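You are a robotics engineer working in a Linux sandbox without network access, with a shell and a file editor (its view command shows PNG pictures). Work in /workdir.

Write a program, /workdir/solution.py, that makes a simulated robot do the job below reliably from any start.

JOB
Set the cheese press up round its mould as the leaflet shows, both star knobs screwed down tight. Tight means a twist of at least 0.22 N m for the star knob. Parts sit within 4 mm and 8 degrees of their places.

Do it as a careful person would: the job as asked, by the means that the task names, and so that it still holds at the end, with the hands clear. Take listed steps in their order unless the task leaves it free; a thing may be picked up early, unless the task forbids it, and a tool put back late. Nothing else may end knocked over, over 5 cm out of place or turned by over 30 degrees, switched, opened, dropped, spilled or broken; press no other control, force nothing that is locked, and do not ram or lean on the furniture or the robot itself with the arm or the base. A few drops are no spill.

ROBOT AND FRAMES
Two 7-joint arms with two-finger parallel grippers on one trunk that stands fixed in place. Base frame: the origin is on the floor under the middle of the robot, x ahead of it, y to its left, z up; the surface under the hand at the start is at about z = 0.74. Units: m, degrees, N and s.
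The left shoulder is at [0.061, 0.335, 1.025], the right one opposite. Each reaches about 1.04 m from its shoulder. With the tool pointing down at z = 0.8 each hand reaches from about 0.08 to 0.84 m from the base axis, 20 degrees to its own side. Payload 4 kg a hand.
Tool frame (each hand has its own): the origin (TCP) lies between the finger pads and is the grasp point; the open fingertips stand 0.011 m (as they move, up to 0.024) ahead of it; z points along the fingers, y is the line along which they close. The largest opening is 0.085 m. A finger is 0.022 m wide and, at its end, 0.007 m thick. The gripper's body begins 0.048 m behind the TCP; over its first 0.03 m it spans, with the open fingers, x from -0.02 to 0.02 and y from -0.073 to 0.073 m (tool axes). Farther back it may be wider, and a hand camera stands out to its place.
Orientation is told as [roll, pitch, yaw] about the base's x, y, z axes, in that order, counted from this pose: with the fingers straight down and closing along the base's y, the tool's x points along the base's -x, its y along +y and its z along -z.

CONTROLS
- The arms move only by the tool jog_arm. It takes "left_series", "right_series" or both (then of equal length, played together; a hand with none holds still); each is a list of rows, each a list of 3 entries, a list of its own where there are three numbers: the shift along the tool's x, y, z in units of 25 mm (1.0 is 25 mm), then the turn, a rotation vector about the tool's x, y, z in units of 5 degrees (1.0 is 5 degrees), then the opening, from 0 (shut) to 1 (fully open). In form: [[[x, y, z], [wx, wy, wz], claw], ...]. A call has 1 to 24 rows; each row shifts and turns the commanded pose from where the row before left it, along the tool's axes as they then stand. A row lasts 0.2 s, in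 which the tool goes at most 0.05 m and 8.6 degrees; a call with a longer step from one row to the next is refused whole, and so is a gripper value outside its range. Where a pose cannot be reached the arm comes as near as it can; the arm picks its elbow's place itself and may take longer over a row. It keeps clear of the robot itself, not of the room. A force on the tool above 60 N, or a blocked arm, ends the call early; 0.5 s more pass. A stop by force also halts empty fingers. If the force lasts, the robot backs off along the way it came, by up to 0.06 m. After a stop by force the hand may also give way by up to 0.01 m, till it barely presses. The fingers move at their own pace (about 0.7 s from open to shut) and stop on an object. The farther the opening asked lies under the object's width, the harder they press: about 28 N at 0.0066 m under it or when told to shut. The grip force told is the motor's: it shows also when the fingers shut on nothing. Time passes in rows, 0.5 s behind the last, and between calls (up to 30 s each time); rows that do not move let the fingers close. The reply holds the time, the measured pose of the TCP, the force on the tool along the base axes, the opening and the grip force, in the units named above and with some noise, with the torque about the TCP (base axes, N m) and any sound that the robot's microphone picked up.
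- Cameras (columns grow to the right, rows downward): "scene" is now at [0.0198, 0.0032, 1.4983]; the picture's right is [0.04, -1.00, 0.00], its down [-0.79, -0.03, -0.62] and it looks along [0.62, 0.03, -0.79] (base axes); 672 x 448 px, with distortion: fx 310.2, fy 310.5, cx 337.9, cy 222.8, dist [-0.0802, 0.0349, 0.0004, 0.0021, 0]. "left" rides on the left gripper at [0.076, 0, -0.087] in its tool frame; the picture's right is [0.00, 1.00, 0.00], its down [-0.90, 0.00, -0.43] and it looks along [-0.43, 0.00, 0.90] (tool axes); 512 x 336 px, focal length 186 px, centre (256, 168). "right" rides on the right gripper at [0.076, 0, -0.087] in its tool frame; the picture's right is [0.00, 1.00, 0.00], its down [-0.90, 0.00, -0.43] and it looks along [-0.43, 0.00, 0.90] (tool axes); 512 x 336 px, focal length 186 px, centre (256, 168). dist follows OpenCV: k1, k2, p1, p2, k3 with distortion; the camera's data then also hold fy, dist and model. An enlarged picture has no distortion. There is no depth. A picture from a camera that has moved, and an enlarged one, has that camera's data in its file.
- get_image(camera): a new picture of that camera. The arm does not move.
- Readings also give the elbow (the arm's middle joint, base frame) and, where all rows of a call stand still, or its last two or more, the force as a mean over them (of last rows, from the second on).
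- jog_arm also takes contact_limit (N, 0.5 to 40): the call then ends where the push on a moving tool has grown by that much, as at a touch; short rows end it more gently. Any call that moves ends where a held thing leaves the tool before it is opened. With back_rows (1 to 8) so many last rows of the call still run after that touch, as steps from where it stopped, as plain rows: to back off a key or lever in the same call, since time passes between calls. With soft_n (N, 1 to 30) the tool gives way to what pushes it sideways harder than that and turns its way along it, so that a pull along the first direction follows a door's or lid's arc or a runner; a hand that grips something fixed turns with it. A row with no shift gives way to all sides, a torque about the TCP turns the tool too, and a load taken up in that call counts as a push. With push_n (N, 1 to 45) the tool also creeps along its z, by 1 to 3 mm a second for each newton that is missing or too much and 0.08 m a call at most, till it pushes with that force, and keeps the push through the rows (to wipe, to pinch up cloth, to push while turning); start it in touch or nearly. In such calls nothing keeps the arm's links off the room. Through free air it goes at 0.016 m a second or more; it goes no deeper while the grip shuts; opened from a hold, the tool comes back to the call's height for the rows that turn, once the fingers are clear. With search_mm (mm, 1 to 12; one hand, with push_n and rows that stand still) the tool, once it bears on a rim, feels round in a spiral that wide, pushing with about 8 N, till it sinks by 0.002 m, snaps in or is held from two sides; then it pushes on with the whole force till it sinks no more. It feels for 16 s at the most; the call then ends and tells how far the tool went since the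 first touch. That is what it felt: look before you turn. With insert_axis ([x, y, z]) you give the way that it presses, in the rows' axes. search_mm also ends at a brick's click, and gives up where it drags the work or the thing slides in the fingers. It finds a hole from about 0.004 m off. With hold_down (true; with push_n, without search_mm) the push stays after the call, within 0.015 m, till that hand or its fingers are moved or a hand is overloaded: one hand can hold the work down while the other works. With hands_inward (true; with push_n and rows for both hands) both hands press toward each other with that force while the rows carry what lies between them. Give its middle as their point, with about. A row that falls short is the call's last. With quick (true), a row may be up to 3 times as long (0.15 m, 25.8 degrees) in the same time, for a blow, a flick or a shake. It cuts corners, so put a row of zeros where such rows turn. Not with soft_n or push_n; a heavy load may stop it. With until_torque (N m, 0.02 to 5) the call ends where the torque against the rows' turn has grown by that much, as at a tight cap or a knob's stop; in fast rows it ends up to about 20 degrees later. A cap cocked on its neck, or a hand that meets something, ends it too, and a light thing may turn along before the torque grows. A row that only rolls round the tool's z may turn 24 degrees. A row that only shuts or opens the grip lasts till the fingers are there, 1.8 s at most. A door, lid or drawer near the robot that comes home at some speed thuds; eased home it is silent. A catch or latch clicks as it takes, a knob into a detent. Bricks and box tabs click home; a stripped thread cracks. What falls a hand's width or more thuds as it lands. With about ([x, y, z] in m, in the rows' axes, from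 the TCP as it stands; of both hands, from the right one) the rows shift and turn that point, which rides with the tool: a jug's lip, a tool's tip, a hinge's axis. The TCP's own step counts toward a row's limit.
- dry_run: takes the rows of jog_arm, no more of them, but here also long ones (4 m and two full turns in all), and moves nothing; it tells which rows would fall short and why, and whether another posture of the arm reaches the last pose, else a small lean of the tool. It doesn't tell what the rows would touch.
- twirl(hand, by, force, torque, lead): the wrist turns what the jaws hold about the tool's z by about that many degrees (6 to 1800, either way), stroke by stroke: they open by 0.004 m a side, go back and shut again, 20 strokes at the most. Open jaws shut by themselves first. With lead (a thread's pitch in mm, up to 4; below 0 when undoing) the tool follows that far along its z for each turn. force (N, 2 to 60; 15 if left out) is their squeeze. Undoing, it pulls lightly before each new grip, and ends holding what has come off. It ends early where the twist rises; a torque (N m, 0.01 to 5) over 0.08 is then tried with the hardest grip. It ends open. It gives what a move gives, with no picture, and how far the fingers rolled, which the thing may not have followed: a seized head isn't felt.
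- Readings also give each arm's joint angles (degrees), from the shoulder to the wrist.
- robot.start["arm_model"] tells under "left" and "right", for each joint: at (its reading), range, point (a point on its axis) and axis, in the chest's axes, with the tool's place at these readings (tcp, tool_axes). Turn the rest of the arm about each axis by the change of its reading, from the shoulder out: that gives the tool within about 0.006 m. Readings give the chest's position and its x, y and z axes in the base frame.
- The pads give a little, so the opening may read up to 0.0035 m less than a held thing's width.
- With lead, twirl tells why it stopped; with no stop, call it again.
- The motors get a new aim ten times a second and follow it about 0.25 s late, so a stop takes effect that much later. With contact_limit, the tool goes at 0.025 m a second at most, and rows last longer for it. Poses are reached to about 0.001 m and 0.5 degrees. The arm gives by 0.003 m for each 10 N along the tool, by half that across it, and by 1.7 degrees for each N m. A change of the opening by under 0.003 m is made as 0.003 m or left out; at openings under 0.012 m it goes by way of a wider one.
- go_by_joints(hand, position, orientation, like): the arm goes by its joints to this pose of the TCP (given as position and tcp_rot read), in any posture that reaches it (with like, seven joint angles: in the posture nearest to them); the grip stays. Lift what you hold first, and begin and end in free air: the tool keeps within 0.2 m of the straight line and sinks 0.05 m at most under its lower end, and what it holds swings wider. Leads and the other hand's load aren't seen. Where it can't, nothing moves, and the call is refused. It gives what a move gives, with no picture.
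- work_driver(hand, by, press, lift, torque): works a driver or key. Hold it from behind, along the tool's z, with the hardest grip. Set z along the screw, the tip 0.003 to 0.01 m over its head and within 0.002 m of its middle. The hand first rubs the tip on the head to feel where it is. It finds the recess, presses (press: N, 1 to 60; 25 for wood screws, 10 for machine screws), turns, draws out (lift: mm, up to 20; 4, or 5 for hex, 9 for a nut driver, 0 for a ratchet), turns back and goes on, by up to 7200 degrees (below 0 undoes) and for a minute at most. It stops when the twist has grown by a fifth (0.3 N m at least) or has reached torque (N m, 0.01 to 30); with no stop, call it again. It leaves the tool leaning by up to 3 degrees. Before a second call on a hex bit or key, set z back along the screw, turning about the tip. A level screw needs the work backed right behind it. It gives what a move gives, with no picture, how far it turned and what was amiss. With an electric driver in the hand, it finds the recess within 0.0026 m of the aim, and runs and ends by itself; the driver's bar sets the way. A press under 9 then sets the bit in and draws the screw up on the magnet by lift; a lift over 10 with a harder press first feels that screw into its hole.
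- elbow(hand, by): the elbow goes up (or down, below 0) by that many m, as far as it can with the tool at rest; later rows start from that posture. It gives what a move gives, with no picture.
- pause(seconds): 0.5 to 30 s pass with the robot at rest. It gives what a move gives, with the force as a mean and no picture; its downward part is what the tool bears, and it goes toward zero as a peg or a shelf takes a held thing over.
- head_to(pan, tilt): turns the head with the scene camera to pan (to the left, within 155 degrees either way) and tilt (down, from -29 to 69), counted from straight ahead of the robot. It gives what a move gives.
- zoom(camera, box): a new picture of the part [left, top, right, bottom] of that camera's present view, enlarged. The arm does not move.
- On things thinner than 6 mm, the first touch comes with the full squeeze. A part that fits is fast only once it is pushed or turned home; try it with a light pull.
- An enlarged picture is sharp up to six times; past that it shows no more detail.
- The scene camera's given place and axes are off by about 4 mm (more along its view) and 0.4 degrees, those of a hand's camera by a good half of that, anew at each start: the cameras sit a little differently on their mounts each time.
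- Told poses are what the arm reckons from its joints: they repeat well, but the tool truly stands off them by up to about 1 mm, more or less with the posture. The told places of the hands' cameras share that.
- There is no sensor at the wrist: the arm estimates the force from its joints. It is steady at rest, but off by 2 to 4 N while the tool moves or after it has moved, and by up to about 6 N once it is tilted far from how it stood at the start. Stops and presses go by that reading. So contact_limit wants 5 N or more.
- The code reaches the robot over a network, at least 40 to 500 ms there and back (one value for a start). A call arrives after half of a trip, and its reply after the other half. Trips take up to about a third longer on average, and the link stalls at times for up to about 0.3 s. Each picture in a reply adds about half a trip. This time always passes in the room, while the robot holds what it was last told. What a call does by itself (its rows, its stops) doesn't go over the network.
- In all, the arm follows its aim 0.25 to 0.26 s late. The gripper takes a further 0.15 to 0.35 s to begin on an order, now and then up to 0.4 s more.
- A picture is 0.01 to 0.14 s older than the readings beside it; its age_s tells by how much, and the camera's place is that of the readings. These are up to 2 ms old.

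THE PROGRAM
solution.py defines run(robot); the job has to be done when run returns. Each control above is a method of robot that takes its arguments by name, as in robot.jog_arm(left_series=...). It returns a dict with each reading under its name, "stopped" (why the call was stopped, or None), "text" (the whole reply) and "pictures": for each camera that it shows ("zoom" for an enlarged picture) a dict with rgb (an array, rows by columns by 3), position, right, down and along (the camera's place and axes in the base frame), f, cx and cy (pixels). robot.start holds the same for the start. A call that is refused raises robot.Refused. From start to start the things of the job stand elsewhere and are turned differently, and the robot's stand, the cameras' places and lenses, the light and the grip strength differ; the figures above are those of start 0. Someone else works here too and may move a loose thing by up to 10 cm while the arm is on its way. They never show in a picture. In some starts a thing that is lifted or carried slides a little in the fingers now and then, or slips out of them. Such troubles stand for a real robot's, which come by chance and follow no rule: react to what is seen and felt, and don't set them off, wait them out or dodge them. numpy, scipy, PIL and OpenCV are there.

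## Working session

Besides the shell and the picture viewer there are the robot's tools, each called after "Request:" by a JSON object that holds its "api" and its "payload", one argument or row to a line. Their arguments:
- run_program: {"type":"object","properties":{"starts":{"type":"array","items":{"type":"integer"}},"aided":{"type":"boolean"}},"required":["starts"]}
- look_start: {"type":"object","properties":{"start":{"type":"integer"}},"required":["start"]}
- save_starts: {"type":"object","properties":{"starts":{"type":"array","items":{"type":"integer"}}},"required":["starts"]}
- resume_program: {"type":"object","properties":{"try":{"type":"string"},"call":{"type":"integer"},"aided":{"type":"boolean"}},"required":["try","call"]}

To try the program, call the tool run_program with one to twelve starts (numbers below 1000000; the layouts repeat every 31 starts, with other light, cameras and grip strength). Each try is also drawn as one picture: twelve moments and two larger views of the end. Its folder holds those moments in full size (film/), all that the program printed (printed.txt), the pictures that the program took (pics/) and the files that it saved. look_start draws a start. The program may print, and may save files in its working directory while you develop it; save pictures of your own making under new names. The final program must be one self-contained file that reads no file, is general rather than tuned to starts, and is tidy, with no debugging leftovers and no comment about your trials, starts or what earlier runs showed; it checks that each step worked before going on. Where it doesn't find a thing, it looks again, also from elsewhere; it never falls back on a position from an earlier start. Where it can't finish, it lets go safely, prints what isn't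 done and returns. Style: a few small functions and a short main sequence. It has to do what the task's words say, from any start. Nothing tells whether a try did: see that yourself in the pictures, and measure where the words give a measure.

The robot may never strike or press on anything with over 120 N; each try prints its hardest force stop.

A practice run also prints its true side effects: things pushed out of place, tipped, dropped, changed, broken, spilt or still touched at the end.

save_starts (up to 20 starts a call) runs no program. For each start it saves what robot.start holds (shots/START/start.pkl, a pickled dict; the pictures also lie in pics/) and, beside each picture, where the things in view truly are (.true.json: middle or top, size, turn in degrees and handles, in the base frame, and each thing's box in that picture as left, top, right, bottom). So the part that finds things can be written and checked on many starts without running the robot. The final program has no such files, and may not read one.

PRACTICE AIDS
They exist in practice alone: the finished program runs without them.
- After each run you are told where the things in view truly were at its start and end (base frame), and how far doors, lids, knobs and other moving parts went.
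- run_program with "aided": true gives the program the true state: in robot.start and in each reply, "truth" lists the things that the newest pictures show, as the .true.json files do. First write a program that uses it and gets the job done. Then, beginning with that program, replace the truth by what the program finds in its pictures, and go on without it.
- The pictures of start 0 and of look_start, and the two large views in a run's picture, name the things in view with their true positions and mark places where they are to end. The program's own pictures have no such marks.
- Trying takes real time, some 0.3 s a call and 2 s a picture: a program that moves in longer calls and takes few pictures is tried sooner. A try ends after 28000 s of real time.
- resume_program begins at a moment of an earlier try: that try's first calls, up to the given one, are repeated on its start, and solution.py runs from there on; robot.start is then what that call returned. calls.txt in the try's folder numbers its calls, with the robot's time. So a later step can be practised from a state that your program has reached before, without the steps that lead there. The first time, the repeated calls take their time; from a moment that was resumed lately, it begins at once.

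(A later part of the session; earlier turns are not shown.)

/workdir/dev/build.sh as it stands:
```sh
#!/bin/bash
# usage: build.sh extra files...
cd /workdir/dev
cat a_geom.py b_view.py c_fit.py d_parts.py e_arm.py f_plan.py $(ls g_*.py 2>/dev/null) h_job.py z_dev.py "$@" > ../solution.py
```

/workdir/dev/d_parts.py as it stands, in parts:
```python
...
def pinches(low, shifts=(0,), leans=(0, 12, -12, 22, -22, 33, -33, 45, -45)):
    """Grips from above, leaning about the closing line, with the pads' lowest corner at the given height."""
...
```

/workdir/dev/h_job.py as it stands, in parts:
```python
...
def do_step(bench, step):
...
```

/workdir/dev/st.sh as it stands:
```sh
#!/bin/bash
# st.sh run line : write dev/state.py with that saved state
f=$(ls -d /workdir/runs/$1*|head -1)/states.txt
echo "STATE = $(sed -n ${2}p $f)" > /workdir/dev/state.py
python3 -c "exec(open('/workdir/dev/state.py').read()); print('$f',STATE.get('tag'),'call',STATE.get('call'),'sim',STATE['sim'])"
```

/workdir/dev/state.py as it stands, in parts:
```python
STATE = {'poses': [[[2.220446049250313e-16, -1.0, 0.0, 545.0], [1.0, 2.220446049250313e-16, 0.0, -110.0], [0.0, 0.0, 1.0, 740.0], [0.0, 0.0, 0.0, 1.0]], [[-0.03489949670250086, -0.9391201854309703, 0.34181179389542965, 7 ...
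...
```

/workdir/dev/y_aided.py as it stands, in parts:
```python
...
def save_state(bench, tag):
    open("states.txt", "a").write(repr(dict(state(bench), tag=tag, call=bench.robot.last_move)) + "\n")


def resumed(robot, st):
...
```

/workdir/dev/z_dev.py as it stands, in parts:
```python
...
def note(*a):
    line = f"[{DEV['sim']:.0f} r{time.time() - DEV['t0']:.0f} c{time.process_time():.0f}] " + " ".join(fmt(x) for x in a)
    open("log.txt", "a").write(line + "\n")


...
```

```bash
cd /workdir/dev; cat g_find.py h_job.py z_dev.py y_aided.py x1.py
```

```text
# ---------------------------------------------------------------- finding things

def stitched(pieces, f=1100, size=(2000, 900), centre=(1000, 400)):
    """One large view put together from enlarged pieces of the same picture."""
    total = np.full((*size[::-1], 4), 1e-6, np.float32)
    for piece in pieces:
        weight = np.outer(*(np.bartlett(n) for n in piece["rgb"].shape[:2]))[..., None]
        scale = f / piece["f"]
        shift = np.subtract(centre, .5) - scale * (np.array([piece["cx"], piece["cy"]]) - .5)
        total += cv2.warpAffine(np.dstack([piece["rgb"] * weight, weight]), np.c_[scale * np.eye(2), shift], size)
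    picture = dict(rgb=(total[..., :3] / total[..., 3:]).astype(np.uint8), f=f, cx=centre[0], cy=centre[1])
    return View(picture, camera_pose(pieces[0]))


def tones(view, board):
    logs = np.log(view.rgb.astype(np.float32) + 8)
    greys = sample(logs, view.project(apply(board.pose, grid((370, 130, 0), 10) + 10 * Z))[:, None])[:, 0]
    r, g, b = np.moveaxis(logs - np.median(greys[greys.min(1) > 2.5], axis=0), 2, 0)
    return np.dstack([r - g, b - g, g, np.abs(g - cv2.GaussianBlur(g, (0, 0), 2))])


def attitudes(part, pose, tilts):
    """The part turned about its middle in the ways that it may lean or lie, tilts being (angle, step of heading)."""
    spins = {"knob": (0, 20, 40), "spring": (0, 120, 240)}.get(part.name, (0,))
    upright = frame(apply(pose, part.height / 2 * Z)) @ turn(heading(pose[:3, 0]) * Z)
    return [upright @ turn(way * Z) @ turn(tilt * X) @ turn((spin - way) * Z) @ frame(-part.height / 2 * Z)
            for tilt, step in tilts for way in range(0, 360, max(step, 180 * (part.spin == 180))) for spin in spins]


def set_down(part, pose, view, board):
    """The pose moved along the line of sight until the part is down on the board or the table."""
    middle, eye = apply(pose, part.height / 2 * Z), view.pose[:3, 3]
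    level = BOARD if board.distance(np.r_[middle[:2], BOARD - 1]) < 0 else TABLE
    drop = level - apply(pose, part.shape.edges[:, :3])[:, 2].min()
    return nudged(pose, (middle - eye) * drop / (middle - eye)[2])


def sightings(part, view, colours, board, known):
    """The places in this view where the part may be, as (score, pose), the best first."""
    step = max(2, part.radius / 20)
    places = apply(board.pose, grid((640, 300, 0), step) + (10 + min(part.height / 2, 20)) * Z)
    spots = view.project(places)[:, None]
    spread = min(part.width or 28, 28) / 4 * view.scale(board.middle)
    seen = sample(cv2.GaussianBlur(colours, (0, 0), spread), spots)[:, 0]
    likeness = np.exp(-(((seen - TONES[part.name]) / (.2, .25, .65, .13)) ** 2).sum(1))
    free = np.ones(view.rgb.shape[:2], np.uint8)
    for other in known:
        hull = cv2.convexHull(view.project(apply(other.pose, other.shape.edges[:, :3])).astype(np.int32))
        cv2.fillConvexPoly(free, hull, 0)
    keep = (likeness > .12) & (sample(free, spots)[:, 0] > 0)
    if not keep.any():
        return []
    places, likeness = places[keep], likeness[keep]
    anchor = nudged(board.pose, places[likeness.argmax()] * (1, 1, 0) - board.pose[:3, 3] * (1, 1, 0) + 10 * Z)
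    anchor = frame(view.on_level(np.array(view.rgb.shape[1::-1]) / 2, BOARD), board.pose[:3, :3])
    shifts = (places - anchor[:3, 3]) * (1, 1, 0)
    guesses = [anchor @ turn(yaw * Z) for yaw in (range(-90, 90, 5) if part.spin == 180 else (0, 20, 40))]
    values = matches(part.shape, guesses, [view], shifts, step * .8)
    found = []
    for i in peaks(values.max(0) + .12 * likeness, shifts, min(part.radius, 30), 4):
        poses = attitudes(part, nudged(guesses[values[:, i].argmax()], shifts[i]), ((0, 360), (28, 90), (90, 30)))
        poses = [set_down(part, pose, view, board) for pose in poses]
        pose, score = locate(part.shape, poses, [view], grid((10, 10, 0), 1.5), stiff((9, 9, 2), 10), 1.5, 3)
        found.append((score + .3 * likeness[i], pose, score, likeness[i], values[:, i].max()))
    return sorted(found, key=lambda f: -f[0])


def find_scenery(view, board, leaflet):
    guesses = [frame((610, 0, TABLE)) @ turn(yaw * Z) for yaw in range(84, 97)]
    board.pose, score = locate(board.shape, guesses, [view], grid((150, 200, 0), 4), stiff((20, 20, .1), (.01, .01, 2)), 4, 3)
    guesses = [board.pose @ frame((0, -185, 0)) @ turn(yaw * Z) @ turn(20 * X) for yaw in range(-6, 7, 2)]
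    leaflet.pose, s2 = locate(leaflet.shape, guesses, [view], grid((50, 120, 0), 4), stiff((20, 20, .1), (1, 1, 2)), 4, 3)
    return score, s2


# ---------------------------------------------------------------- the job

@dataclass
class Step:
    """The part goes at x along the host, z above the base's underside, through a mouth at that height."""
    part: Part
    host: Part
    x: float
    z: float
    mouth: float

    def seat(self, base):
        x, y, _ = apply(self.host.pose, self.x * X)
        return frame((x, y, base.pose[2, 3] + self.z)) @ turn(heading(base.pose[:3, 0]) * Z)


class Bench:
    def __init__(self, robot):
        self.robot = robot
        self.arms = Arm(robot, "left", 1), Arm(robot, "right", -1)
        self.board, self.leaflet, self.base = make_board(), make_leaflet(), make_base()
        base, tray, mould, follower = self.base, make_tray(), make_mould(), make_follower()
        pale = make_bar("pale bar", 14, 4.37)
        self.steps = [Step(tray, base, 0, 20, 25), Step(mould, tray, 0, 24.8, 28.5),
                      Step(follower, mould, 0, 54.3, 74.8), Step(make_pusher(), follower, 0, 62.5, 86.3),
                      Step(pale, base, 0, 96.5, ROD_TOP),
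                      *(Step(make_cup(), base, x, 110.5, ROD_TOP) for x in (ROD_X, -ROD_X)),
                      *(Step(make_spring(), base, x, 114.5, ROD_TOP) for x in (ROD_X, -ROD_X)),
                      Step(make_pin(), pale, 0, 100.5, 110.5),
                      Step(make_bar("dark bar", 12, 5), base, 0, 144.5, ROD_TOP),
                      *(Step(make_knob(), base, x, ROD_TOP - 1, ROD_TOP) for x in (ROD_X, -ROD_X))]
        self.things = [self.board, self.leaflet, base, *(step.part for step in self.steps)]
        self.seated, self.working = [], None

    def others(self, *skipped):
        return [thing for thing in self.things if thing.pose is not None and thing not in skipped]

    def use(self, arm):
        """Send the arm that worked last out of the way, unless it is this one."""
        if self.working not in (arm, None):
            travel(self.working, parked(self.working), self.others())
        self.working = arm

    def shift_base(self, pose):
        for part in self.seated:
            part.pose = pose @ inv(self.base.pose) @ part.pose
        self.base.pose = pose


def parked(arm):
    return hand_pose((300, 600 * arm.side, 1050), (0, 0, 0), -60 * arm.side)


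def unfold(arm):
    """Bring the arm into its working posture, out of the head's view."""
    arm.move(raised(arm.aim, max(1080 - arm.aim[2, 3], 0)))
    arm.call("go_by_joints", hand=arm.name, position=[.3, .6 * arm.side, 1.05], orientation=[0, 0, 90 * arm.side],
             like=[-40, 35, -35, 95, 20, 60, 90])


def views_of(bench, arm, part, count, apart):
    bench.use(arm)
    views = []
    for pose in viewpoints(arm, part, bench.others(part), count, apart):
        travel(arm, pose, bench.others())
        views.append(arm.look(part.middle, part.radius * .8 + 18).past(bench.others(part, bench.board), part))
    return views


def turned_about_middle(part, vector):
    return frame(part.middle) @ turn(vector) @ frame(-part.middle) @ part.pose


def bedded(pose):
    """The pose set exactly flat on the board or the table, if it nearly is."""
    for level in (TABLE, BOARD, BOARD + 8):
        if abs(pose[2, 3] - level) < 2.5 and angle(pose[:3, 2], Z) < 2.5:
            return frame((*pose[:2, 3], level)) @ turn(heading(pose[:3, 0]) * Z)
    return pose


def inspect(bench, arm, part):
    """Measure a loose part from close by."""
    views = views_of(bench, arm, part, 2, 75)
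    spins = {"knob": range(0, 60, 12), "spring": range(0, 360, 30)}.get(part.name, [0])
    guesses = [part.pose @ turn(spin * Z) for spin in spins]
    pose, score = locate(part.shape, guesses, views, grid((8, 8, 3), 1), stiff(10, (10, 10, 5)))
    note("inspect", part.name, score, pose[:3, 3], turn_of(pose @ inv(part.pose)))  #DEV
    dev_shot("see " + part.name, views, [(part.shape, pose)])  #DEV
    part.pose = bedded(pose)


def plan(bench, step, arms):
    part = step.part
    found = plan_carry(arms, part, step.seat(bench.base), step.mouth - step.z + 30, bench.others(part))
    if found is None:
        raise Trouble("no way to carry the " + part.name)
    return found


def take(bench, arm, part, tool):
    arm.width = opened(part)
    travel(arm, backed_off(tool, 35), bench.others())
    view = arm.look(part.middle, part.radius * .8 + 14).past(bench.others(part, bench.board), part)
    pose, score = locate(part.shape, [part.pose], [view], grid((3, 3, 0), .7), stiff(1, .5))
    note("check", part.name, score, difference(pose, part.pose))  #DEV
    dev_shot("check " + part.name, [view], [(part.shape, pose)])  #DEV
    if score < .2:
        raise Trouble(f"the {part.name} is no longer there")
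    if not arm.move(tool, step=5, contact_limit=8):
        raise Trouble(f"the fingers met something beside the {part.name}")
    arm.grip(part.width - 8)
    note("grip", part.name, arm.opening, arm.force, difference(arm.pose, tool))  #DEV
    if not max(part.width - 4, 1.2) < arm.opening < part.width + 5:
        raise Trouble(f"the fingers missed the {part.name}")
    arm.load, arm.hold = part, inv(tool) @ part.pose
    rise_clear(arm, bench.others(part))


def measure_load(arm):
    """Find how the part sits between the fingers."""
    part, pinch = arm.load, frame((fingertip(arm.load.width) - 7) * Z)
    part.pose = arm.pose @ arm.hold
    spots = [(part.middle, part.radius + 7)]
    if part.spin == 180:
        spots = [(apply(part.pose, (x, 0, 10)), 32) for x in (0, 80 * np.sign(arm.hold[0, 0]))]
    views = [arm.look(*spot) for spot in spots]
    tool = views[0].tool
    shape, axes = part.shape.placed(inv(pinch) @ arm.hold), tool[:3, :3]
    droops, play, spreads = ((1, 3, 5), 2, (3, 3)) if part.name == "tray" else ((0,), 0, ((1, .1, .5), (.7, 2, .7)))
    guesses = [tool @ pinch @ turn((x, y, 0)) for x, y in product(droops, (0, -3, 3))]
    pose, score = locate(shape, guesses, views, grid((4, play, 6), .7, axes), stiff(*spreads, axes), .8, 8)
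    note("held", part.name, score, difference(inv(tool @ pinch) @ pose, np.eye(4)), arm.opening)  #DEV
    dev_shot("held " + part.name, views, [(shape, pose)])  #DEV
    arm.hold = inv(tool) @ pose @ inv(pinch) @ arm.hold
    part.pose = tool @ arm.hold


def measure_host(bench, arm, step):
    """Find the place that the held part is to go to."""
    host = step.host
    spots = [((0, 0, 20), 110) if host is bench.base else ((0, 0, min(host.height, 20)), max(1.3 * step.part.radius, 36))]
    if step.mouth == ROD_TOP:
        near = ROD_X * np.sign(apply(inv(host.pose) @ arm.pose, 76 * X)[0])
        spots.append(((step.x or near, 0, ROD_TOP - 10), 26))
    views = [arm.look(apply(host.pose, spot), radius).past(bench.others(host, bench.board), host) for spot, radius in spots]
    pose, score = locate(host.shape, [host.pose], views, grid((5, 5, 0), .6), stiff((5, 5, .02), (.01, .01, 1 if host is bench.base else .01)))
    note("host", host.name, score, difference(pose, host.pose), apply(inv(bench.base.pose), pose[:3, 3]))  #DEV
    dev_shot("host " + host.name, views, [(host.shape, pose)])  #DEV
    if host is bench.base:
        bench.shift_base(pose)
    host.pose = pose


def measure_seated(bench, arm, part):
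    view = arm.look(part.middle, part.radius * .8 + 14).past(bench.others(part, bench.board), part)
    pose, score = locate(part.shape, [part.pose], [view], grid((5, 5, 3), .8), stiff(3, 2))
    note("seated", part.name, score, difference(pose, part.pose), apply(inv(bench.base.pose), pose[:3, 3]), angle(pose[:3, 2], Z))  #DEV
    dev_shot("seated " + part.name, [view], [(part.shape, pose)])  #DEV
    return pose


def aimed(arm, tool, seat):
    """The tool pose near this one that puts the load exactly on the seat."""
    held = tool @ arm.hold
    tool = turn(unit(np.cross(held[:3, 2], seat[:3, 2])) * angle(held[:3, 2], seat[:3, 2])) @ tool
    if arm.load.spin == 180:
        tool = turn(((heading(seat[:3, 0]) - heading((tool @ arm.hold)[:3, 0]) + 90) % 180 - 90) * Z) @ tool
    return nudged(tool, seat[:3, 3] - (tool @ arm.hold)[:3, 3])


def lower(arm, goal, mouth):
    """Lower the load through a mouth that lies so far above the goal; gives the height where it was stopped."""
    arm.move(raised(goal, mouth + 20), raised(goal, mouth + 4), step=12)
    note("above", difference(arm.pose, raised(goal, mouth + 4)))  #DEV
    heights = [mouth + 3]
    while heights[-1] > 0:
        heights.append(heights[-1] - (1 if heights[-1] > mouth - 6 else 1.3 if heights[-1] < 12 else 4))
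    f0 = arm.force  #DEV
    arm.follow([raised(goal, height) for height in heights], contact_limit=6)
    note("lowered", difference(arm.pose, goal), f0, arm.force, arm.moment)  #DEV
    return arm.pose[2, 3] - goal[2, 3]


def feel_in(arm, goal):
    """Feel round for the opening that the load stands on; gives the height that is left."""
    arm.follow([arm.aim] * 2, push_n=6, search_mm=4, insert_axis=(-arm.pose[2, :3]).tolist())
    note("felt", difference(arm.pose, goal), arm.force, arm.moment)  #DEV
    return arm.pose[2, 3] - goal[2, 3]


def put(bench, arm, step, tool):
    part, mouth = step.part, step.mouth - step.z
    hover = raised(tool, mouth + 28)
    if step.mouth == ROD_TOP:
        hover = nudged(hover, -35 * X if part.spin == 180 else -15 * unit(tool[:3, 0] * (1, 1, 0)))
    for attempt in range(3):
        travel(arm, hover, bench.others(part))
        measure_load(arm)
        measure_host(bench, arm, step)
        goal = aimed(arm, tool, step.seat(bench.base))
        if part.name == "knob": arm.goal = goal; return  #DEV
        if lower(arm, goal, mouth) < 2.5 or attempt and feel_in(arm, goal) < 2.5:
            return
        rise_clear(arm, bench.others(part))
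    raise Trouble(f"the {part.name} does not go in")


def let_go(arm):
    part, arm.load = arm.load, None
    part.pose = arm.pose @ arm.hold
    arm.grip(opened(part))
    clear = backed_off(arm.aim, 25)
    arm.follow(arm.route([arm.aim, clear], 6) + arm.route([clear, raised(clear, 25)], 13) + [raised(clear, 25)] * 2)


def do_step(bench, step):
    part = step.part
    arm = plan(bench, step, bench.arms)[0]
    inspect(bench, arm, part)
    arm, taking, putting = plan(bench, step, [arm])
    take(bench, arm, part, taking)
    put(bench, arm, step, putting)
    if part.name == "knob": return  #DEV
    let_go(arm)
    part.pose = measure_seated(bench, arm, part)
    bench.seated.append(part)


import pickle, time  #DEV
DEV = dict(t0=time.time(), n=0, sim=0, shots=[], truth=None, verbose=False)
np.set_printoptions(precision=2, suppress=True, linewidth=170)


def fmt(x):
    if isinstance(x, (float, np.floating)): return f"{x:.2f}"
    if isinstance(x, tuple): return "(" + " ".join(fmt(y) for y in x) + ")"
    return str(x)


def note(*a):
    line = f"[{DEV['sim']:.0f} r{time.time() - DEV['t0']:.0f} c{time.process_time():.0f}] " + " ".join(fmt(x) for x in a)
    open("log.txt", "a").write(line + "\n")


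def dev_call(arm, control, arguments, reply):
    DEV["sim"] = reply["time_s"]
    if reply["stopped"]: note("  STOP", arm.name, control, reply["stopped"][:95], arm.pose[:3, 3], arm.force)
    elif DEV["verbose"]: note("  ", arm.name, control, arm.pose[:3, 3], arm.force, arm.moment, arm.opening)


def dev_shot(tag, views, fits):
    """fits: list of (shape, pose)"""
    for view in views:
        im = cv2.resize(view.rgb, None, fx=2, fy=2, interpolation=cv2.INTER_CUBIC)
        for (shape, pose), col in zip(fits, [(0, 255, 0), (255, 0, 255), (0, 255, 255), (255, 255, 0)] * 9):
            for u in view.outline(shape, pose)[1]:
                cv2.circle(im, tuple(np.round((u + .5) * 2 - .5).astype(int).tolist()), 1, col, -1)
        DEV["n"] += 1
        cv2.imwrite(f"v{DEV['n']:03d}_{tag.replace(' ', '_')}.jpg", im[:, :, ::-1], [cv2.IMWRITE_JPEG_QUALITY, 88])
        with open("views.pkl", "ab") as f:
            pickle.dump(dict(n=DEV["n"], tag=tag, png=cv2.imencode(".png", view.rgb)[1], f=view.f, cx=view.centre[0] + .5, cy=view.centre[1] + .5,
                             pose=view.pose, tool=getattr(view, "tool", None), fits=[p for _, p in fits], opening=getattr(view, "opening", None)), f)


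NAMES = {"base": "cheese press base", "tray": "whey tray", "mould": "filled cheese mould", "follower": "blue follower disc", "pusher block": "pusher block",
         "pale bar": "pale pressure bar", "pin": "red gauge pin", "spring cup": "spring cup", "spring": "steel spring", "dark bar": "dark top bar",
         "knob": "star knob", "board": "grey parts board", "leaflet": "cheese press leaflet"}


def truth_survey(bench, truth):
    truth = sorted(truth, key=lambda t: -t["centre"][1])
    for part in bench.things:
        t = next((t for t in truth if t["name"] == NAMES[part.name]), None)
        if t is None and part.name == "leaflet":
            part.pose = bench.board.pose @ frame((0, -185, 0)) @ turn(20 * X); continue
        truth.remove(t)
        yaw = t["yaw"] + 180 if part.spin == 180 or part.name == "leaflet" else t["yaw"]
        c = np.array(t["centre"]) * 1000
        part.pose = frame((c[0], c[1], c[2] - t["size"][2] * 500)) @ turn(yaw * Z)
        if part.name == "leaflet":
            part.pose = part.pose @ frame((0, 96, 0)) @ turn(20 * X)


def state(bench):
    return dict(poses=[t.pose.tolist() for t in bench.things], seated=[bench.things.index(p) for p in bench.seated],
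                arms=[dict(mount=a.mount.tolist(), width=a.width, off=a.lens_offset.tolist(), lens={k: float(a.lens[k]) for k in ("f", "cx", "cy")},
                           load=a.load and bench.things.index(a.load), hold=None if a.hold is None else a.hold.tolist()) for a in bench.arms],
                working=bench.working and bench.arms.index(bench.working), sim=DEV["sim"])


class Counted:
    """Counts calls so that a saved state knows where to resume."""
    def __init__(self, robot, first=0):
        self.robot, self.start, self.Refused, self.n, self.last_move = robot, robot.start, robot.Refused, first, first
    def __getattr__(self, name):
        def call(**k):
            self.n += 1
            if name not in ("zoom", "get_image", "dry_run"): self.last_move = self.n
            return getattr(self.robot, name)(**k)
        return call


def save_state(bench, tag):
    open("states.txt", "a").write(repr(dict(state(bench), tag=tag, call=bench.robot.last_move)) + "\n")


def resumed(robot, st):
    robot = Counted(robot, st.get("call", 0))
    pics = {n: dict(a["lens"], rgb=np.zeros((336, 512, 3), np.uint8), right=X, down=Y, along=Z, position=Z) for n, a in zip(("left", "right"), st["arms"])}
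    pics["scene"] = dict(st.get("scene") or {}, rgb=np.zeros((448, 672, 3), np.uint8))
    robot.start = dict(robot.start, pictures=pics)
    bench = Bench(robot)
    for t, p in zip(bench.things, st["poses"]): t.pose = np.array(p)
    bench.seated = [bench.things[i] for i in st["seated"]]
    for arm, a in zip(bench.arms, st["arms"]):
        arm.mount, arm.width, arm.lens_offset = np.array(a["mount"]), a["width"], np.array(a["off"])
        arm.load = a["load"] and bench.things[a["load"]]; arm.hold = None if a["hold"] is None else np.array(a["hold"])
    bench.working = None if st["working"] is None else bench.arms[st["working"]]
    return bench


def run(robot):
    robot = Counted(robot)
    bench = Bench(robot)
    for arm in bench.arms: arm.calibrate(); unfold(arm)
    T = robot.get_image(camera="scene")["truth"]
    T = list(T) + [t for t in robot.start["truth"] if not any(u["name"] == t["name"] and np.allclose(u["centre"], t["centre"], atol=.005) for u in T)]
    truth_survey(bench, T)
    for i, step in enumerate(bench.steps[:12]):
        for attempt in range(2):
            try:
                do_step(bench, step)
                break
            except Trouble as e:
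                note("TROUBLE", e); print("TROUBLE", e)
                arm = bench.working
                if arm.load: return
                arm.grip(opened(step.part)); rise_clear(arm, bench.others())
        else: return
        save_state(bench, step.part.name)
    note("goal", bench.working.goal.tolist())
    print("real", time.time() - DEV["t0"], "cpu", time.process_time())
```

```bash
cd /workdir; cat dev/s.py dev/u.py dev/x4.py /tmp/t3.py dev/vm.py; cat runs/015_start41/log.txt | head -80; ls runs/015_start10 | head -30; cat runs/015_start10/log.txt | tail -60
```

```text
exec(open('/workdir/dev/u.py').read())
def sload(s,run='016'):
    d=pickle.load(open(f'/workdir/runs/{run}_start{s}/survey.pkl','rb'))
    return d, stitched(d['pics'],size=(2200,1300),centre=(1250 if s==6 else 1100,550))
SS=(0,1,2,3,4,5,6,7,8,9,11)
"""offline header: exec(open('/workdir/dev/u.py').read())"""
import glob,os,sys,json
sys.path.insert(0,'/workdir/dev')
from mont import mont
for _f in ['a_geom.py','b_view.py','c_fit.py','d_parts.py','e_arm.py','f_plan.py']+sorted(os.path.basename(x) for x in glob.glob('/workdir/dev/g_*.py'))+['h_job.py','z_dev.py','y_aided.py']:
    exec(compile(open('/workdir/dev/'+_f).read(),_f,'exec'))
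def note(*a): print(*[fmt(x) for x in a])
def dev_shot(*a): pass
def load(run):
    p=sorted(glob.glob('/workdir/runs/'+run+'*'))[0]; out={}
    with open(p+'/views.pkl','rb') as f:
        while True:
            try: d=pickle.load(f)
            except EOFError: break
            out[d['n']]=d
    return out
def mk(d,pose=None):
    v=View(dict(d,rgb=cv2.imdecode(d['png'],1)),d['pose'] if pose is None else pose,[] if d['opening'] is None else [fingers(round(d['opening'])).placed(d['tool'])]); v.tool=d['tool']; return v
def draw(v,shape,pose,col=(0,255,0),k=2,im=None):
    if im is None: im=cv2.resize(v.rgb,None,fx=k,fy=k,interpolation=cv2.INTER_CUBIC)
    for u in v.outline(shape,pose)[1]: cv2.circle(im,tuple(np.round((u+.5)*k-.5).astype(int).tolist()),1,col,-1)
    return im


def run(robot):
    bench = Bench(robot)
    for arm in bench.arms: arm.calibrate(); unfold(arm)
    r = robot.get_image(camera="scene")
    T = list(r["truth"])
    T += [t for t in robot.start["truth"] if not any(u["name"] == t["name"] and np.allclose(u["centre"], t["centre"], atol=.005) for u in T)]
    lens = r["pictures"]["scene"]
    pics = [zoom(robot, "scene", lens, apply(inv(camera_pose(lens)), (x, y, 760)), 150) for x in (480, 770) for y in (390, 0, -390)]
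    pickle.dump(dict(truth=T, pics=pics, lens=lens, head=robot.start.get("head pan, tilt")), open("survey.pkl", "wb"))
exec(open('/workdir/dev/s.py').read())
from multiprocessing import Pool
cv2.setNumThreads(1)
def one(s):
    out=[]; P=lambda *a: out.append(' '.join(fmt(x) for x in a))
    d,v=sload(s); t0=time.process_time()
    board,leaf=make_board(),make_leaflet()
    sc=find_scenery(v,board,leaf)
    tb=[t for t in d['truth'] if t['name']=='grey parts board'][0]
    off=board.pose[:2,3]-np.array(tb['centre'][:2])*1000
    P('==',s,sc,off,heading(board.pose[:3,0]),tb['yaw'],'leaf',apply(inv(board.pose),leaf.pose[:3,3]),time.process_time()-t0)
    col=tones(v,board); known=[leaf]
    parts=[make_base(),make_tray(),make_mould(),make_follower(),make_pusher(),make_bar('pale bar',14,4.37),make_bar('dark bar',12,5),make_pin()]+[m() for m in (make_cup,make_spring,make_knob) for _ in range(2)]
    parts.sort(key=lambda p:list(TONES).index(p.name))
    im=draw(v,board.shape,board.pose,k=1); draw(v,leaf.shape,leaf.pose,k=1,im=im)
    for p in parts:
        t0=time.process_time()
        F=sightings(p,v,col,board,known)
        if not F: P('  NONE',p.name); continue
        p.pose=F[0][1]
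        if p.name!='base': known.append(p)
        draw(v,p.shape,p.pose,k=1,im=im)
        C=np.array([t['centre'] for t in d['truth'] if t['name']==NAMES[p.name]])*1000
        def err(pose):
            e=apply(pose,p.height/2*Z)-C-np.r_[off,0]; return e[np.linalg.norm(e,axis=1).argmin()]
        e=err(p.pose); wrong=[f for f in F[1:] if np.linalg.norm(err(f[1]))>25]
        P('  BAD' if np.linalg.norm(e)>20 else '     ',f'{p.name:12s}',e,'tilt',angle(p.pose[:3,2],Z),F[0][2:],'| false',wrong[0][2:] if wrong else '','margin',F[0][0]-wrong[0][0] if wrong else 9.,'t',time.process_time()-t0)
    cv2.imwrite(f'/tmp/sv{s}.png',im[:,:,::-1])
    return '\n'.join(out)
if __name__=='__main__':
    with Pool(4) as pool:
        for o in pool.map(one,[int(a) for a in sys.argv[1:]] or SS): print(o)
"""vm.py run first last cols width : montage of the run's overlay pictures"""
import sys,glob,cv2,os
sys.path.insert(0,'/workdir/dev')
from mont import mont
run=sorted(glob.glob('/workdir/runs/'+sys.argv[1]+'*'))[0]
F=sorted(glob.glob(run+'/v*.jpg'))
sel=[]
for a in sys.argv[2].split(','):
    if a[0].isdigit():
        lo,_,hi=a.partition('-'); sel+=[f for f in F if int(lo)<=int(os.path.basename(f)[1:4])<=int(hi or lo)]
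    else: sel+=[f for f in F if a in os.path.basename(f)]
mont([cv2.imread(f)[:,:,::-1] for f in sel],'/tmp/m.png',int(sys.argv[3]) if len(sys.argv)>3 else 3,int(sys.argv[4]) if len(sys.argv)>4 else 512,[os.path.basename(f)[:-4] for f in sel])
[0 r2 c1] calibrated left 0.91 [-0.78 -0.07 -0.15  0.11  0.04 -0.04]
[7 r9 c1] calibrated right 0.91 [ 1.25 -0.43 -1.16 -0.05 -0.   -0.01]
[23 r23 c2] plan tray 3.59 (right 24.92 117.66 87.66)
[41 r40 c4] inspect tray 0.55 [620.24  73.86 748.85] [-0.15  0.4  -0.  ]
[41 r40 c4] plan tray 3.57 (right 24.92 117.66 87.66)
[51 r50 c5] check tray 0.62 [-0.01 -0.57 -0.83  0.07  0.09 -0.  ]
[55 r57 c5] grip tray 3.40 [-1.4  1.6  2.8] [-0.79 -0.42 -0.82  0.08 -0.13  0.18]
[62 r72 c7] held tray 0.36 [ 0.37 -0.64 -3.99  5.54  0.21  0.12] 3.00
[62 r75 c7] host base 0.56 [ 0.16 -2.19 -0.   -0.    0.   -0.25] [-2.19 -0.16 -0.  ]
[65 r78 c8] above [-0.44 -0.31 -0.61  0.08  0.17 -0.1 ]
[67 r83 c8]   STOP right jog_arm stopped in row 8 (right hand): the force on the tool changed by as much as was asked; the comma [ 529.4 -109.7  803.5] [-2.7  2.5  0.6]
[67 r83 c8] lowered [-0.44  0.19  3.59  0.05 -0.13  0.06] [-2.9  0.4 -1.2] [-2.7  2.5  0.6] [-0.07 -0.37  0.36]
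[70 r90 c8] held tray 0.38 [-0.01 -0.26  0.49 -0.71 -0.1   0.14] 3.00
[70 r92 c9] host base 0.55 [ 0.14  0.14 -0.    0.    0.    0.08] [ 0.14 -0.14 -0.  ]
[73 r95 c9] above [-0.39 -0.87 -0.66  0.05  0.12 -0.04]
[76 r103 c9]   STOP right jog_arm stopped in row 9 (right hand): the force on the tool changed by as much as was asked; the comma [ 529.8 -109.3  803.7] [-3.6  2.3  0.7]
[76 r103 c9] lowered [-0.39  0.33  3.14  0.11 -0.28  0.04] [-2.5  0.1 -0.3] [-3.6  2.3  0.7] [-0.12 -0.39  0.31]
[93 r167 c9]     OFF [-3.4  -1.7  -1.3   0.21  0.08  0.78]
[93 r167 c9] felt [-3.79 -1.37  1.84  0.32 -0.2   0.82] [ 0.8 -0.5  4.4] [ 0.28 -0.04  0.24]
[97 r175 c9] seated tray 0.69 [ 0.78 -1.82 -1.67 -0.26  0.19  0.  ] [-2.24  2.87 20.36] 0.06
[97 r175 c9] plan mould 0.00 (right 0.00 -90.00 119.84)
[107 r185 c10] inspect mould 0.61 [ 629.58 -295.96  749.11] [ 0.06  0.02 -0.  ]
[107 r185 c11] plan mould 0.00 (right 0.00 -90.00 119.84)
[111 r190 c11] check mould 0.68 [ 0.59  0.24 -0.32  0.06 -0.11  0.  ]
[116 r197 c11] grip mould 69.90 [-2.2  1.5  1.7] [-1.08 -0.84 -0.47 -0.2   0.3  -0.1 ]
[128 r225 c13] held mould 0.64 [-0.49 -0.    0.5   0.29 -0.04  0.  ] 69.90
[128 r226 c13] host tray 0.72 [ 0.57  0.98 -0.   -0.    0.   -0.  ] [-1.26  2.31 20.35]
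[130 r229 c13] above [-0.31  0.3  -0.47 -0.25 -0.04 -0.04]
[132 r233 c13] lowered [-0.01  0.4  -0.57 -0.25 -0.04 -0.04] [0.9 1.  1.6] [-2.4 -0.4  1.6] [ 0.09 -0.2   0.32]
[137 r238 c13] seated mould 0.62 [-0.32 -0.2  -0.03  0.46  0.12 -0.  ] [-1.25  2.6  24.2 ] 0.22
[137 r238 c14] plan follower 0.20 (right 0.00 -26.00 -15.16)
[146 r249 c15] inspect follower 0.49 [ 600.   -400.02  748.91] [ 0.09  0.25 -0.  ]
[146 r249 c15] plan follower 0.20 (right 0.00 -26.00 -15.16)
[149 r254 c15] check follower 0.03 [ 2.8   2.94  0.21  0.01 -0.02 -0.  ]
[149 r254 c15] TROUBLE the follower is no longer there
[151 r256 c16] plan follower 0.20 (right 0.00 -26.00 -15.16)
[156 r262 c16] inspect follower 0.04 [ 608.29 -397.38  753.49] [-1.16 -0.27 -0.  ]
[156 r262 c16] plan follower 0.20 (right 1.19 -26.00 -15.16)
[160 r267 c17] check follower 0.03 [ 2.64  1.26 -0.06 -0.03  0.02 -0.  ]
[160 r267 c17] TROUBLE the follower is no longer there
calls.txt
film
film.png
log.txt
pics
printed.txt
solution.py
v001_see_tray.jpg
v002_see_tray.jpg
v003_check_tray.jpg
v004_held_tray.jpg
v005_host_base.jpg
v006_held_tray.jpg
v007_host_base.jpg
v008_held_tray.jpg
v009_host_base.jpg
views.pkl
[0 r2 c1] calibrated left 0.87 [-3.09  3.1   1.76  0.13  0.02 -0.1 ]
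[8 r10 c1] calibrated right 0.90 [-0.54 -0.84  2.87  0.17 -0.07 -0.1 ]
[20 r20 c2] plan tray 3.59 (right 24.92 117.66 87.66)
[40 r39 c4] inspect tray 0.66 [618.79  74.41 750.33] [-0.13  0.05  0.  ]
[40 r39 c4] plan tray 3.59 (right 24.92 117.66 87.66)
[51 r50 c5] check tray 0.64 [ 0.15  0.54  0.49  0.03 -0.04  0.  ]
[56 r57 c5] grip tray 3.20 [1.  0.4 1.7] [ 1.56 -0.28  0.38  0.08 -0.13 -0.02]
[64 r74 c7] held tray 0.37 [-0.49 -0.85 -5.14  5.35 -0.12  0.1 ] 3.20
[64 r77 c7] host base 0.54 [-0.06 -0.76  0.   -0.    0.    0.07] [-0.76  0.06  0.  ]
[68 r80 c7] above [ 0.25 -0.02 -0.08  0.15  0.05  0.16]
[71 r87 c7]   STOP right jog_arm stopped in row 8 (right hand): the force on the tool changed by as much as was asked; the comma [ 530.5 -107.2  803.6] [1.8 0.8 1.3]
[71 r87 c7] lowered [ 0.05  0.68  4.72 -0.01 -0.53  0.08] [ 1.9  0.7 -0.2] [1.8 0.8 1.3] [-0.23  0.26  0.06]
[74 r96 c8] held tray 0.38 [ 0.01 -0.06  0.38 -0.42 -0.18  0.05] 3.20
[74 r99 c9] host base 0.56 [ 0.12  0.15  0.   -0.    0.   -0.  ] [ 0.15 -0.12  0.  ]
[78 r103 c9] above [ 0.14 -0.83 -0.02 -0.06  0.32  0.02]
[81 r110 c9]   STOP right jog_arm stopped in row 8 (right hand): the force on the tool changed by as much as was asked; the comma [ 531.  -107.1  803.9] [1.8 1.1 1.1]
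[81 r110 c9] lowered [ 0.44  0.57  4.58 -0.4  -0.14  0.12] [ 1.6 -0.5 -1.5] [1.8 1.1 1.1] [-0.09  0.4  -0.02]
[98 r176 c9]     OFF [-4.1   0.4  -0.4   0.41  0.06  1.18]
[98 r176 c9] felt [-3.66  0.97  4.18  0.01 -0.08  1.3 ] [ 2.2 -1.5  6.1] [-0.15  0.16 -0.18]
[100 r181 c9]     OFF [-0.8   0.6  -3.6   0.01  0.2  -0.04]
[102 r186 c10] held tray 0.43 [ 0.02 -0.11  0.25 -0.74 -0.09  0.15] 3.20
[102 r189 c10] host base 0.56 [-0.66  0.2   0.   -0.    0.   -0.26] [0.2  0.66 0.  ]
[106 r193 c10] above [-0.2   0.34 -0.59  0.    0.04  0.33]
[109 r201 c10]   STOP right jog_arm stopped in row 9 (right hand): the force on the tool changed by as much as was asked; the comma [ 529.8 -105.7  803.5] [0.1 0.4 0.7]
[109 r201 c10] lowered [-0.3   1.74  3.81 -0.02 -0.16 -0.03] [ 1.9  0.6 -0.4] [0.1 0.4 0.7] [-0.19  0.17 -0.19]
[126 r274 c10]     OFF [-3.   -5.5  -0.2  -0.12 -0.29  2.26]
[126 r274 c10] felt [-3.3  -3.76  3.61 -0.14 -0.45  2.22] [3.4 2.2 7.9] [-0.26  0.39 -0.24]
[128 r279 c10]     OFF [-1.4  -0.6  -4.2   0.04  0.69  0.07]
[128 r279 c10] TROUBLE the tray does not go in
```

View /workdir/start0/pics/000_scene.png

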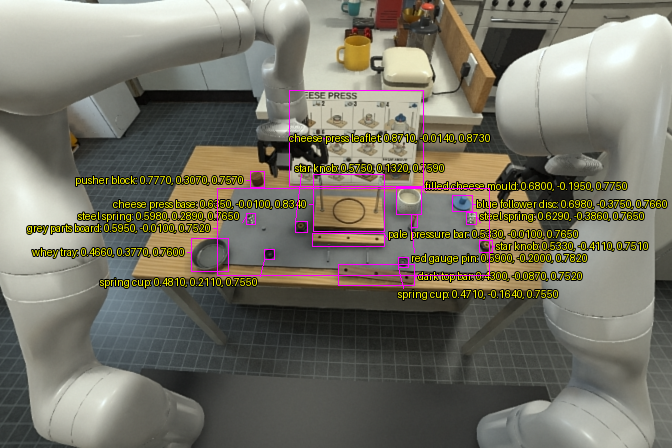

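```bash
cd /workdir; for r in runs/01[0-4]*; do echo $r; [ -f $r/states.txt ] && python3 -c "
import sys
for i,l in enumerate(open('$r/states.txt')):
    s=eval(l); print('  ',i+1,s.get('tag'),s.get('call'),s['sim'])"; done; tail -40 runs/012_start10/log.txt | cut -c1-200; cat dev/x2.py
```

```text
runs/010_start10
   1 None None 77.8
   2 None None 137.3
   3 None None 191.1
   4 None None 254.4
runs/011_start10
   1 pale bar 185 379.2
   2 spring cup 213 450.8
   3 spring cup 239 512.5
   4 spring 267 576.5
   5 spring 296 650.4
   6 pin 321 703.5
runs/012_start10
runs/013_start10
runs/013_start41
runs/014_start10
[116 r137 c1] {'soft_n': 20} [1. 0. 0.] [ 0.    0.   -0.2   0.08 -0.12 -0.1 ] [0.7 1.2 0. ] [3.6, 39.4, -31.4, 63.8, 19.5, 81.6, 48.1]
[117 r138 c1] {'soft_n': 20} [-1. -0. -0.] [ 0.2   0.   -0.1   0.08 -0.12 -0.1 ] [0.8 1.3 0.1] [3.6, 39.3, -31.4, 63.8, 19.5, 81.6, 48.1]
[118 r139 c1] {'soft_n': 20} [-1. -0. -0.] [-0.3   0.4  -0.1   0.08 -0.12 -0.1 ] [ 0.8 -0.2  0.4] [3.6, 39.2, -31.4, 64.0, 19.4, 81.5, 48.0]
[119 r141 c1] {'soft_n': 20} [-1. -0. -0.] [ 0.    0.4  -0.3   0.08 -0.12 -0.1 ] [ 0.8 -0.2  0.4] [3.6, 39.2, -31.4, 64.0, 19.4, 81.5, 48.0]
[121 r142 c1] {'until_torque': 3} [1. 0. 0.] [-0.3   0.4  -0.2   0.08 -0.12 -0.1 ] [ 0.8 -0.2  0.3] [3.6, 39.2, -31.4, 64.0, 19.4, 81.5, 48.0]
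[122 r144 c1] {'until_torque': 3} [1. 0. 0.] [-0.6   0.4  -0.2   0.08 -0.12 -0.1 ] [ 0.8 -0.2  0.4] [3.6, 39.2, -31.4, 64.0, 19.4, 81.5, 48.0]
[123 r145 c1] {'until_torque': 3} [1. 0. 0.] [ 0.   -0.1  -0.4   0.08 -0.12 -0.1 ] [1.1 0.8 0.6] [3.6, 39.3, -31.4, 63.8, 19.5, 81.6, 48.1]
[124 r146 c1] {'until_torque': 3} [-1. -0. -0.] [ 0.3  -0.1  -0.2   0.08 -0.12 -0.1 ] [1.2 0.8 0.5] [3.6, 39.3, -31.4, 63.8, 19.5, 81.6, 48.1]
[126 r147 c1] {'until_torque': 3} [-1. -0. -0.] [-0.5   0.2  -0.2   0.08 -0.12 -0.1 ] [ 1.2 -0.3  0. ] [3.6, 39.2, -31.4, 64.0, 19.4, 81.5, 48.0]
[127 r148 c1] {'until_torque': 3} [-1. -0. -0.] [-0.2   0.2  -0.3   0.08 -0.12 -0.1 ] [ 1.1 -0.4  0.1] [3.6, 39.2, -31.4, 64.0, 19.4, 81.5, 48.0]
[128 r150 c1] {'quick': True} [1. 0. 0.] [-0.5   0.2  -0.3   0.08 -0.12 -0.1 ] [ 1.2 -0.4  0.2] [3.6, 39.2, -31.4, 64.0, 19.4, 81.5, 48.0]
[130 r151 c1] {'quick': True} [1. 0. 0.] [-0.8   0.2  -0.3   0.08 -0.12 -0.1 ] [ 1.1 -0.4  0.1] [3.6, 39.2, -31.4, 64.0, 19.4, 81.5, 48.0]
[131 r153 c1] {'quick': True} [1. 0. 0.] [ 0.    0.1  -0.2   0.08 -0.12 -0.1 ] [1.6 0.8 0.3] [3.6, 39.3, -31.4, 63.8, 19.5, 81.6, 48.1]
[132 r154 c1] {'quick': True} [-1. -0. -0.] [ 0.3   0.1   0.    0.08 -0.12 -0.1 ] [1.7 0.8 0.4] [3.6, 39.3, -31.4, 63.8, 19.5, 81.6, 48.1]
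[134 r155 c1] {'quick': True} [-1. -0. -0.] [-0.4   0.1  -0.4   0.08 -0.12 -0.1 ] [ 2.   1.5 -0.4] [3.6, 39.2, -31.4, 64.0, 19.4, 81.5, 48.0]
[135 r156 c1] {'quick': True} [-1. -0. -0.] [-0.1   0.2  -0.5   0.08 -0.12 -0.1 ] [ 1.9  1.3 -0.3] [3.6, 39.2, -31.4, 64.0, 19.4, 81.5, 48.0]
[136 r158 c1] turn 1 [1. 0. 0.] [-0.1   0.   -0.3   0.07 -0.29 -0.1 ] [ 0.7 -0.5 -0.3] [2.7, 38.9, -31.8, 64.7, 18.8, 80.6, 48.4]
[137 r159 c1] turn 1 [-1. -0. -0.] [-0.2   0.2  -0.6   0.08 -0.12 -0.1 ] [0.8 1.1 0.4] [3.6, 39.2, -31.4, 64.0, 19.4, 81.5, 48.0]
[139 r161 c1] turn 1 [0. 1. 0.] [ 0.1   0.3   0.6   0.31  0.16 -0.1 ] [0.4 1.3 0.8] [3.6, 40.1, -31.4, 62.3, 19.0, 83.3, 48.6]
[140 r162 c1] turn 1 [-0. -1. -0.] [ 0.    0.2   0.5   0.13  0.18 -0.2 ] [1.  0.4 0.2] [3.6, 39.4, -31.4, 63.6, 19.3, 81.9, 48.2]
[141 r163 c1] turn 1 [0. 0. 1.] [ 0.    0.2   0.5   0.13  0.18 -0.1 ] [0.9 0.  1.1] [3.5, 39.4, -31.6, 63.6, 19.4, 82.0, 49.1]
[143 r165 c1] turn 1 [-0. -0. -1.] [0.   0.2  0.4  0.13 0.18 0.  ] [0.  0.5 0.7] [3.6, 39.4, -31.4, 63.6, 19.3, 82.0, 48.3]
[144 r167 c1] turn 2 [1. 0. 0.] [-0.3   0.2   0.3  -0.08 -0.03  0.1 ] [0.4 0.2 0.7] [2.1, 38.9, -32.2, 64.8, 18.1, 80.3, 49.1]
[145 r168 c1] turn 2 [-1. -0. -0.] [-0.1  -0.2   0.2  -0.03 -0.2   0.1 ] [ 0.3  0.9 -1.1] [3.6, 39.0, -31.3, 64.2, 19.4, 81.3, 48.2]
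[146 r169 c1] turn 2 [0. 1. 0.] [-0.1   0.1  -0.3  -0.13  0.15  0.09] [ 0.7  0.8 -1.1] [4.1, 40.9, -31.2, 60.9, 18.9, 84.9, 48.9]
[148 r171 c1] turn 2 [-0. -1. -0.] [-0.3   0.1   0.2   0.15  0.28  0.1 ] [0.8 0.9 1. ] [3.6, 39.4, -31.3, 63.6, 19.2, 82.0, 48.4]
[149 r172 c1] turn 2 [0. 0. 1.] [-0.6  0.3 -0.6 -0.   0.   0. ] [0.9 0.4 0.4] [3.5, 39.3, -31.7, 64.0, 19.6, 81.7, 50.0]
[150 r173 c1] turn 2 [-0. -0. -1.] [-0.5  0.4 -0.1 -0.   0.  -0.1] [ 1.2 -0.1 -0.8] [3.7, 39.2, -31.2, 64.0, 19.3, 81.6, 48.2]
[152 r175 c1] turn 4 [1. 0. 0.] [ 0.1   0.2   0.7   0.03 -0.2  -0.09] [1.2 0.1 0. ] [0.4, 38.5, -32.8, 65.8, 16.6, 78.8, 50.1]
[153 r176 c1] turn 4 [-1. -0. -0.] [-0.1   0.1  -0.3  -0.12 -0.08 -0.1 ] [1.3 0.9 0. ] [3.8, 39.2, -31.0, 63.9, 19.3, 81.7, 48.1]
[154 r177 c1] turn 4 [0. 1. 0.] [ 0.1  -0.1  -0.1   0.05 -0.25 -0.12] [0.2 0.8 0.1] [4.3, 42.0, -30.9, 58.7, 18.2, 87.2, 49.5]
[155 r179 c1] turn 4 [-0. -1. -0.] [ 0.    0.1  -0.2   0.02  0.1  -0.1 ] [ 1.3  0.2 -0.5] [3.8, 39.3, -31.0, 63.7, 19.1, 81.8, 48.3]
[157 r180 c1] turn 4 [0. 0. 1.] [-0.1   0.6   0.1   0.11  0.09  0.  ] [0.3 0.5 0.3] [3.4, 39.4, -31.9, 63.7, 19.7, 82.0, 52.0]
[158 r182 c1] turn 4 [-0. -0. -1.] [ 0.1   0.2  -0.1   0.02  0.1   0.1 ] [0.5 0.8 0.7] [3.8, 39.2, -30.9, 63.7, 19.1, 81.8, 48.6]
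[159 r183 c1] turn 8 [1. 0. 0.] [-0.1   0.2  -0.3   0.16  0.18  0.22] [ 1.2  0.4 -0.3] [-2.9, 38.3, -34.3, 67.3, 13.4, 76.6, 52.7]
[161 r185 c1] turn 8 [-1. -0. -0.] [-0.2   0.1  -0.2   0.21  0.06  0.  ] [ 1.4  0.4 -1.2] [3.8, 39.1, -30.8, 63.9, 18.8, 81.6, 48.6]
[162 r186 c1] turn 8 [0. 1. 0.] [ 0.3  -0.2   0.    0.17 -0.11 -0.09] [0.6 0.9 0. ] [6.5, 44.7, -27.0, 52.7, 14.8, 93.1, 52.3]
[163 r188 c1] turn 8 [-0. -1. -0.] [0.   0.2  0.7  0.02 0.1  0.  ] [1.6 1.7 0.6] [3.8, 39.3, -31.2, 63.6, 19.3, 81.9, 48.3]
[164 r189 c1] turn 8 [0. 0. 1.] [ 0.2 -0.4  0.3 -0.   0.   0. ] [ 2.3  1.4 -0.8] [2.9, 39.6, -32.9, 63.7, 20.5, 82.1, 55.6]
[166 r190 c1] turn 8 [-0. -0. -1.] [-0.1   0.1   0.    0.02  0.1   0.  ] [ 0.9 -0.7  0.6] [3.8, 39.3, -31.0, 63.7, 19.1, 81.8, 48.4]


def run(robot):
    pics = {n: dict(f=186, cx=256, cy=168, rgb=np.zeros((336, 512, 3), np.uint8), right=X, down=Y, along=Z, position=Z) for n in ("left", "right")}
    robot.start = dict(robot.start, pictures=pics)
    bench = Bench(robot)
    left, right = bench.arms
    note("right", right.pose)
    robot.zoom(camera="right", box=[156, 100, 356, 231])
    robot.zoom(camera="right", box=[206, 150, 306, 216])
    for pose in (hand_pose((540, 30, 840), (-60, 0, 0), -90), hand_pose((570, 10, 835), (-70, 0, 0), -170)):
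        left.move(raised(pose, 150), pose)
        left.move(pose)
        zoom(robot, "left", left.lens, apply(inv(left.pose @ MOUNT), (545, -108, 780)), 35)
        zoom(robot, "left", left.lens, apply(inv(left.pose @ MOUNT), (585, -108, 780)), 60)
    lens = robot.get_image(camera="scene")["pictures"]["scene"]
    zoom(robot, "scene", lens, apply(inv(camera_pose(lens)), (560, -108, 780)), 60)
```

```bash
cd /workdir; cat > dev/x2.py <<'E'


def run(robot):
    bench = resumed(robot, STATE)
    for step in bench.steps[10:12]:
        if step.part.name == "knob": step.part.grips = pinches(6, leans=(0,))
        do_step(bench, step)
        save_state(bench, step.part.name)
    note("goal", bench.working.goal.tolist())
E
dev/st.sh 011 6; dev/build.sh y_aided.py state.py x2.py; cat runs/011_start10/log.txt | tail -22 | cut -c1-200
```

```text
/workdir/runs/011_start10/states.txt pin call 321 sim 703.5
[693 r1319 c51]     settle [-0.21  0.33  1.37  0.06  0.3  -0.07]
[694 r1322 c51]     settle [-0.11 -0.17 -1.13 -0.04 -0.2  -0.07]
[699 r1345 c51]   STOP right jog_arm stopped in row 13 (right hand): the force on the tool changed by as much as was asked; the comm [ 584.  -110.1  916.3] [ 0.7 -0.8  0.7]
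[699 r1345 c51] lowered [-0.11  0.43  4.07  0.06  0.3  -0.07] [ 0.1  1.3 -0.3] [ 0.7 -0.8  0.7] [ 0.03  0.24 -0.07]
[704 r1365 c52] seated pin 0.32 [ 0.05  5.11 -0.52 -0.16  1.37  0.  ] [  4.62  -0.22 100.04] 1.68
[704 r1365 c52] plan dark bar 0.10 (right 0.00 90.00 90.07)
[712 r1377 c52] inspect dark bar 0.69 [ 428.28 -110.78  757.85] [ 0.21 -0.36 -0.02]
[712 r1377 c53] plan dark bar 0.10 (right 0.00 89.98 90.07)
[720 r1387 c53]     settle [-0.48 -0.02 -0.9  -0.1   0.2   0.12]
[721 r1389 c53]     settle [ 0.02  0.08  0.4  -0.1  -0.4  -0.38]
[722 r1390 c53]     settle [ 0.12  0.08  0.3  -0.    0.1   0.12]
[724 r1392 c53]     settle [-0.08  0.28 -0.7  -0.1   0.1   0.12]
[727 r1403 c53] grip dark bar 28.00 [ 1.2  0.8 -0.1]
[732 r1429 c53] held dark bar 0.57 [ 0.25 -0.03  0.69  0.05  0.42 -0.07] 28.00
[732 r1434 c54] host base 0.53 [ 0.17 -0.49  0.    0.   -0.   -0.01] [-0.49 -0.17  0.  ]
[738 r1442 c54]     settle [ 0.22  0.15 -0.29  0.42  0.05  0.21]
[739 r1445 c54]     settle [ 0.22  0.35 -0.59 -0.08  0.15  0.21]
[740 r1448 c54]     settle [ 0.42  0.15  0.51 -0.08  0.15 -0.29]
[742 r1451 c54]     settle [-0.38 -0.15 -0.49 -0.18 -0.35  0.22]
[746 r1469 c54]   STOP right jog_arm stopped in row 12 (right hand): the force on the tool changed by as much as was asked; the comm [ 584.4 -110.9  940.5] [0.9 1.3 0.7]
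[746 r1469 c54] lowered [ 0.72  0.15 19.41 -0.08  0.15  0.21] [0.6 1.  0.2] [0.9 1.3 0.7] [-0.27  0.33 -0.03]
[746 r1469 c54] TROUBLE the dark bar does not go in
```

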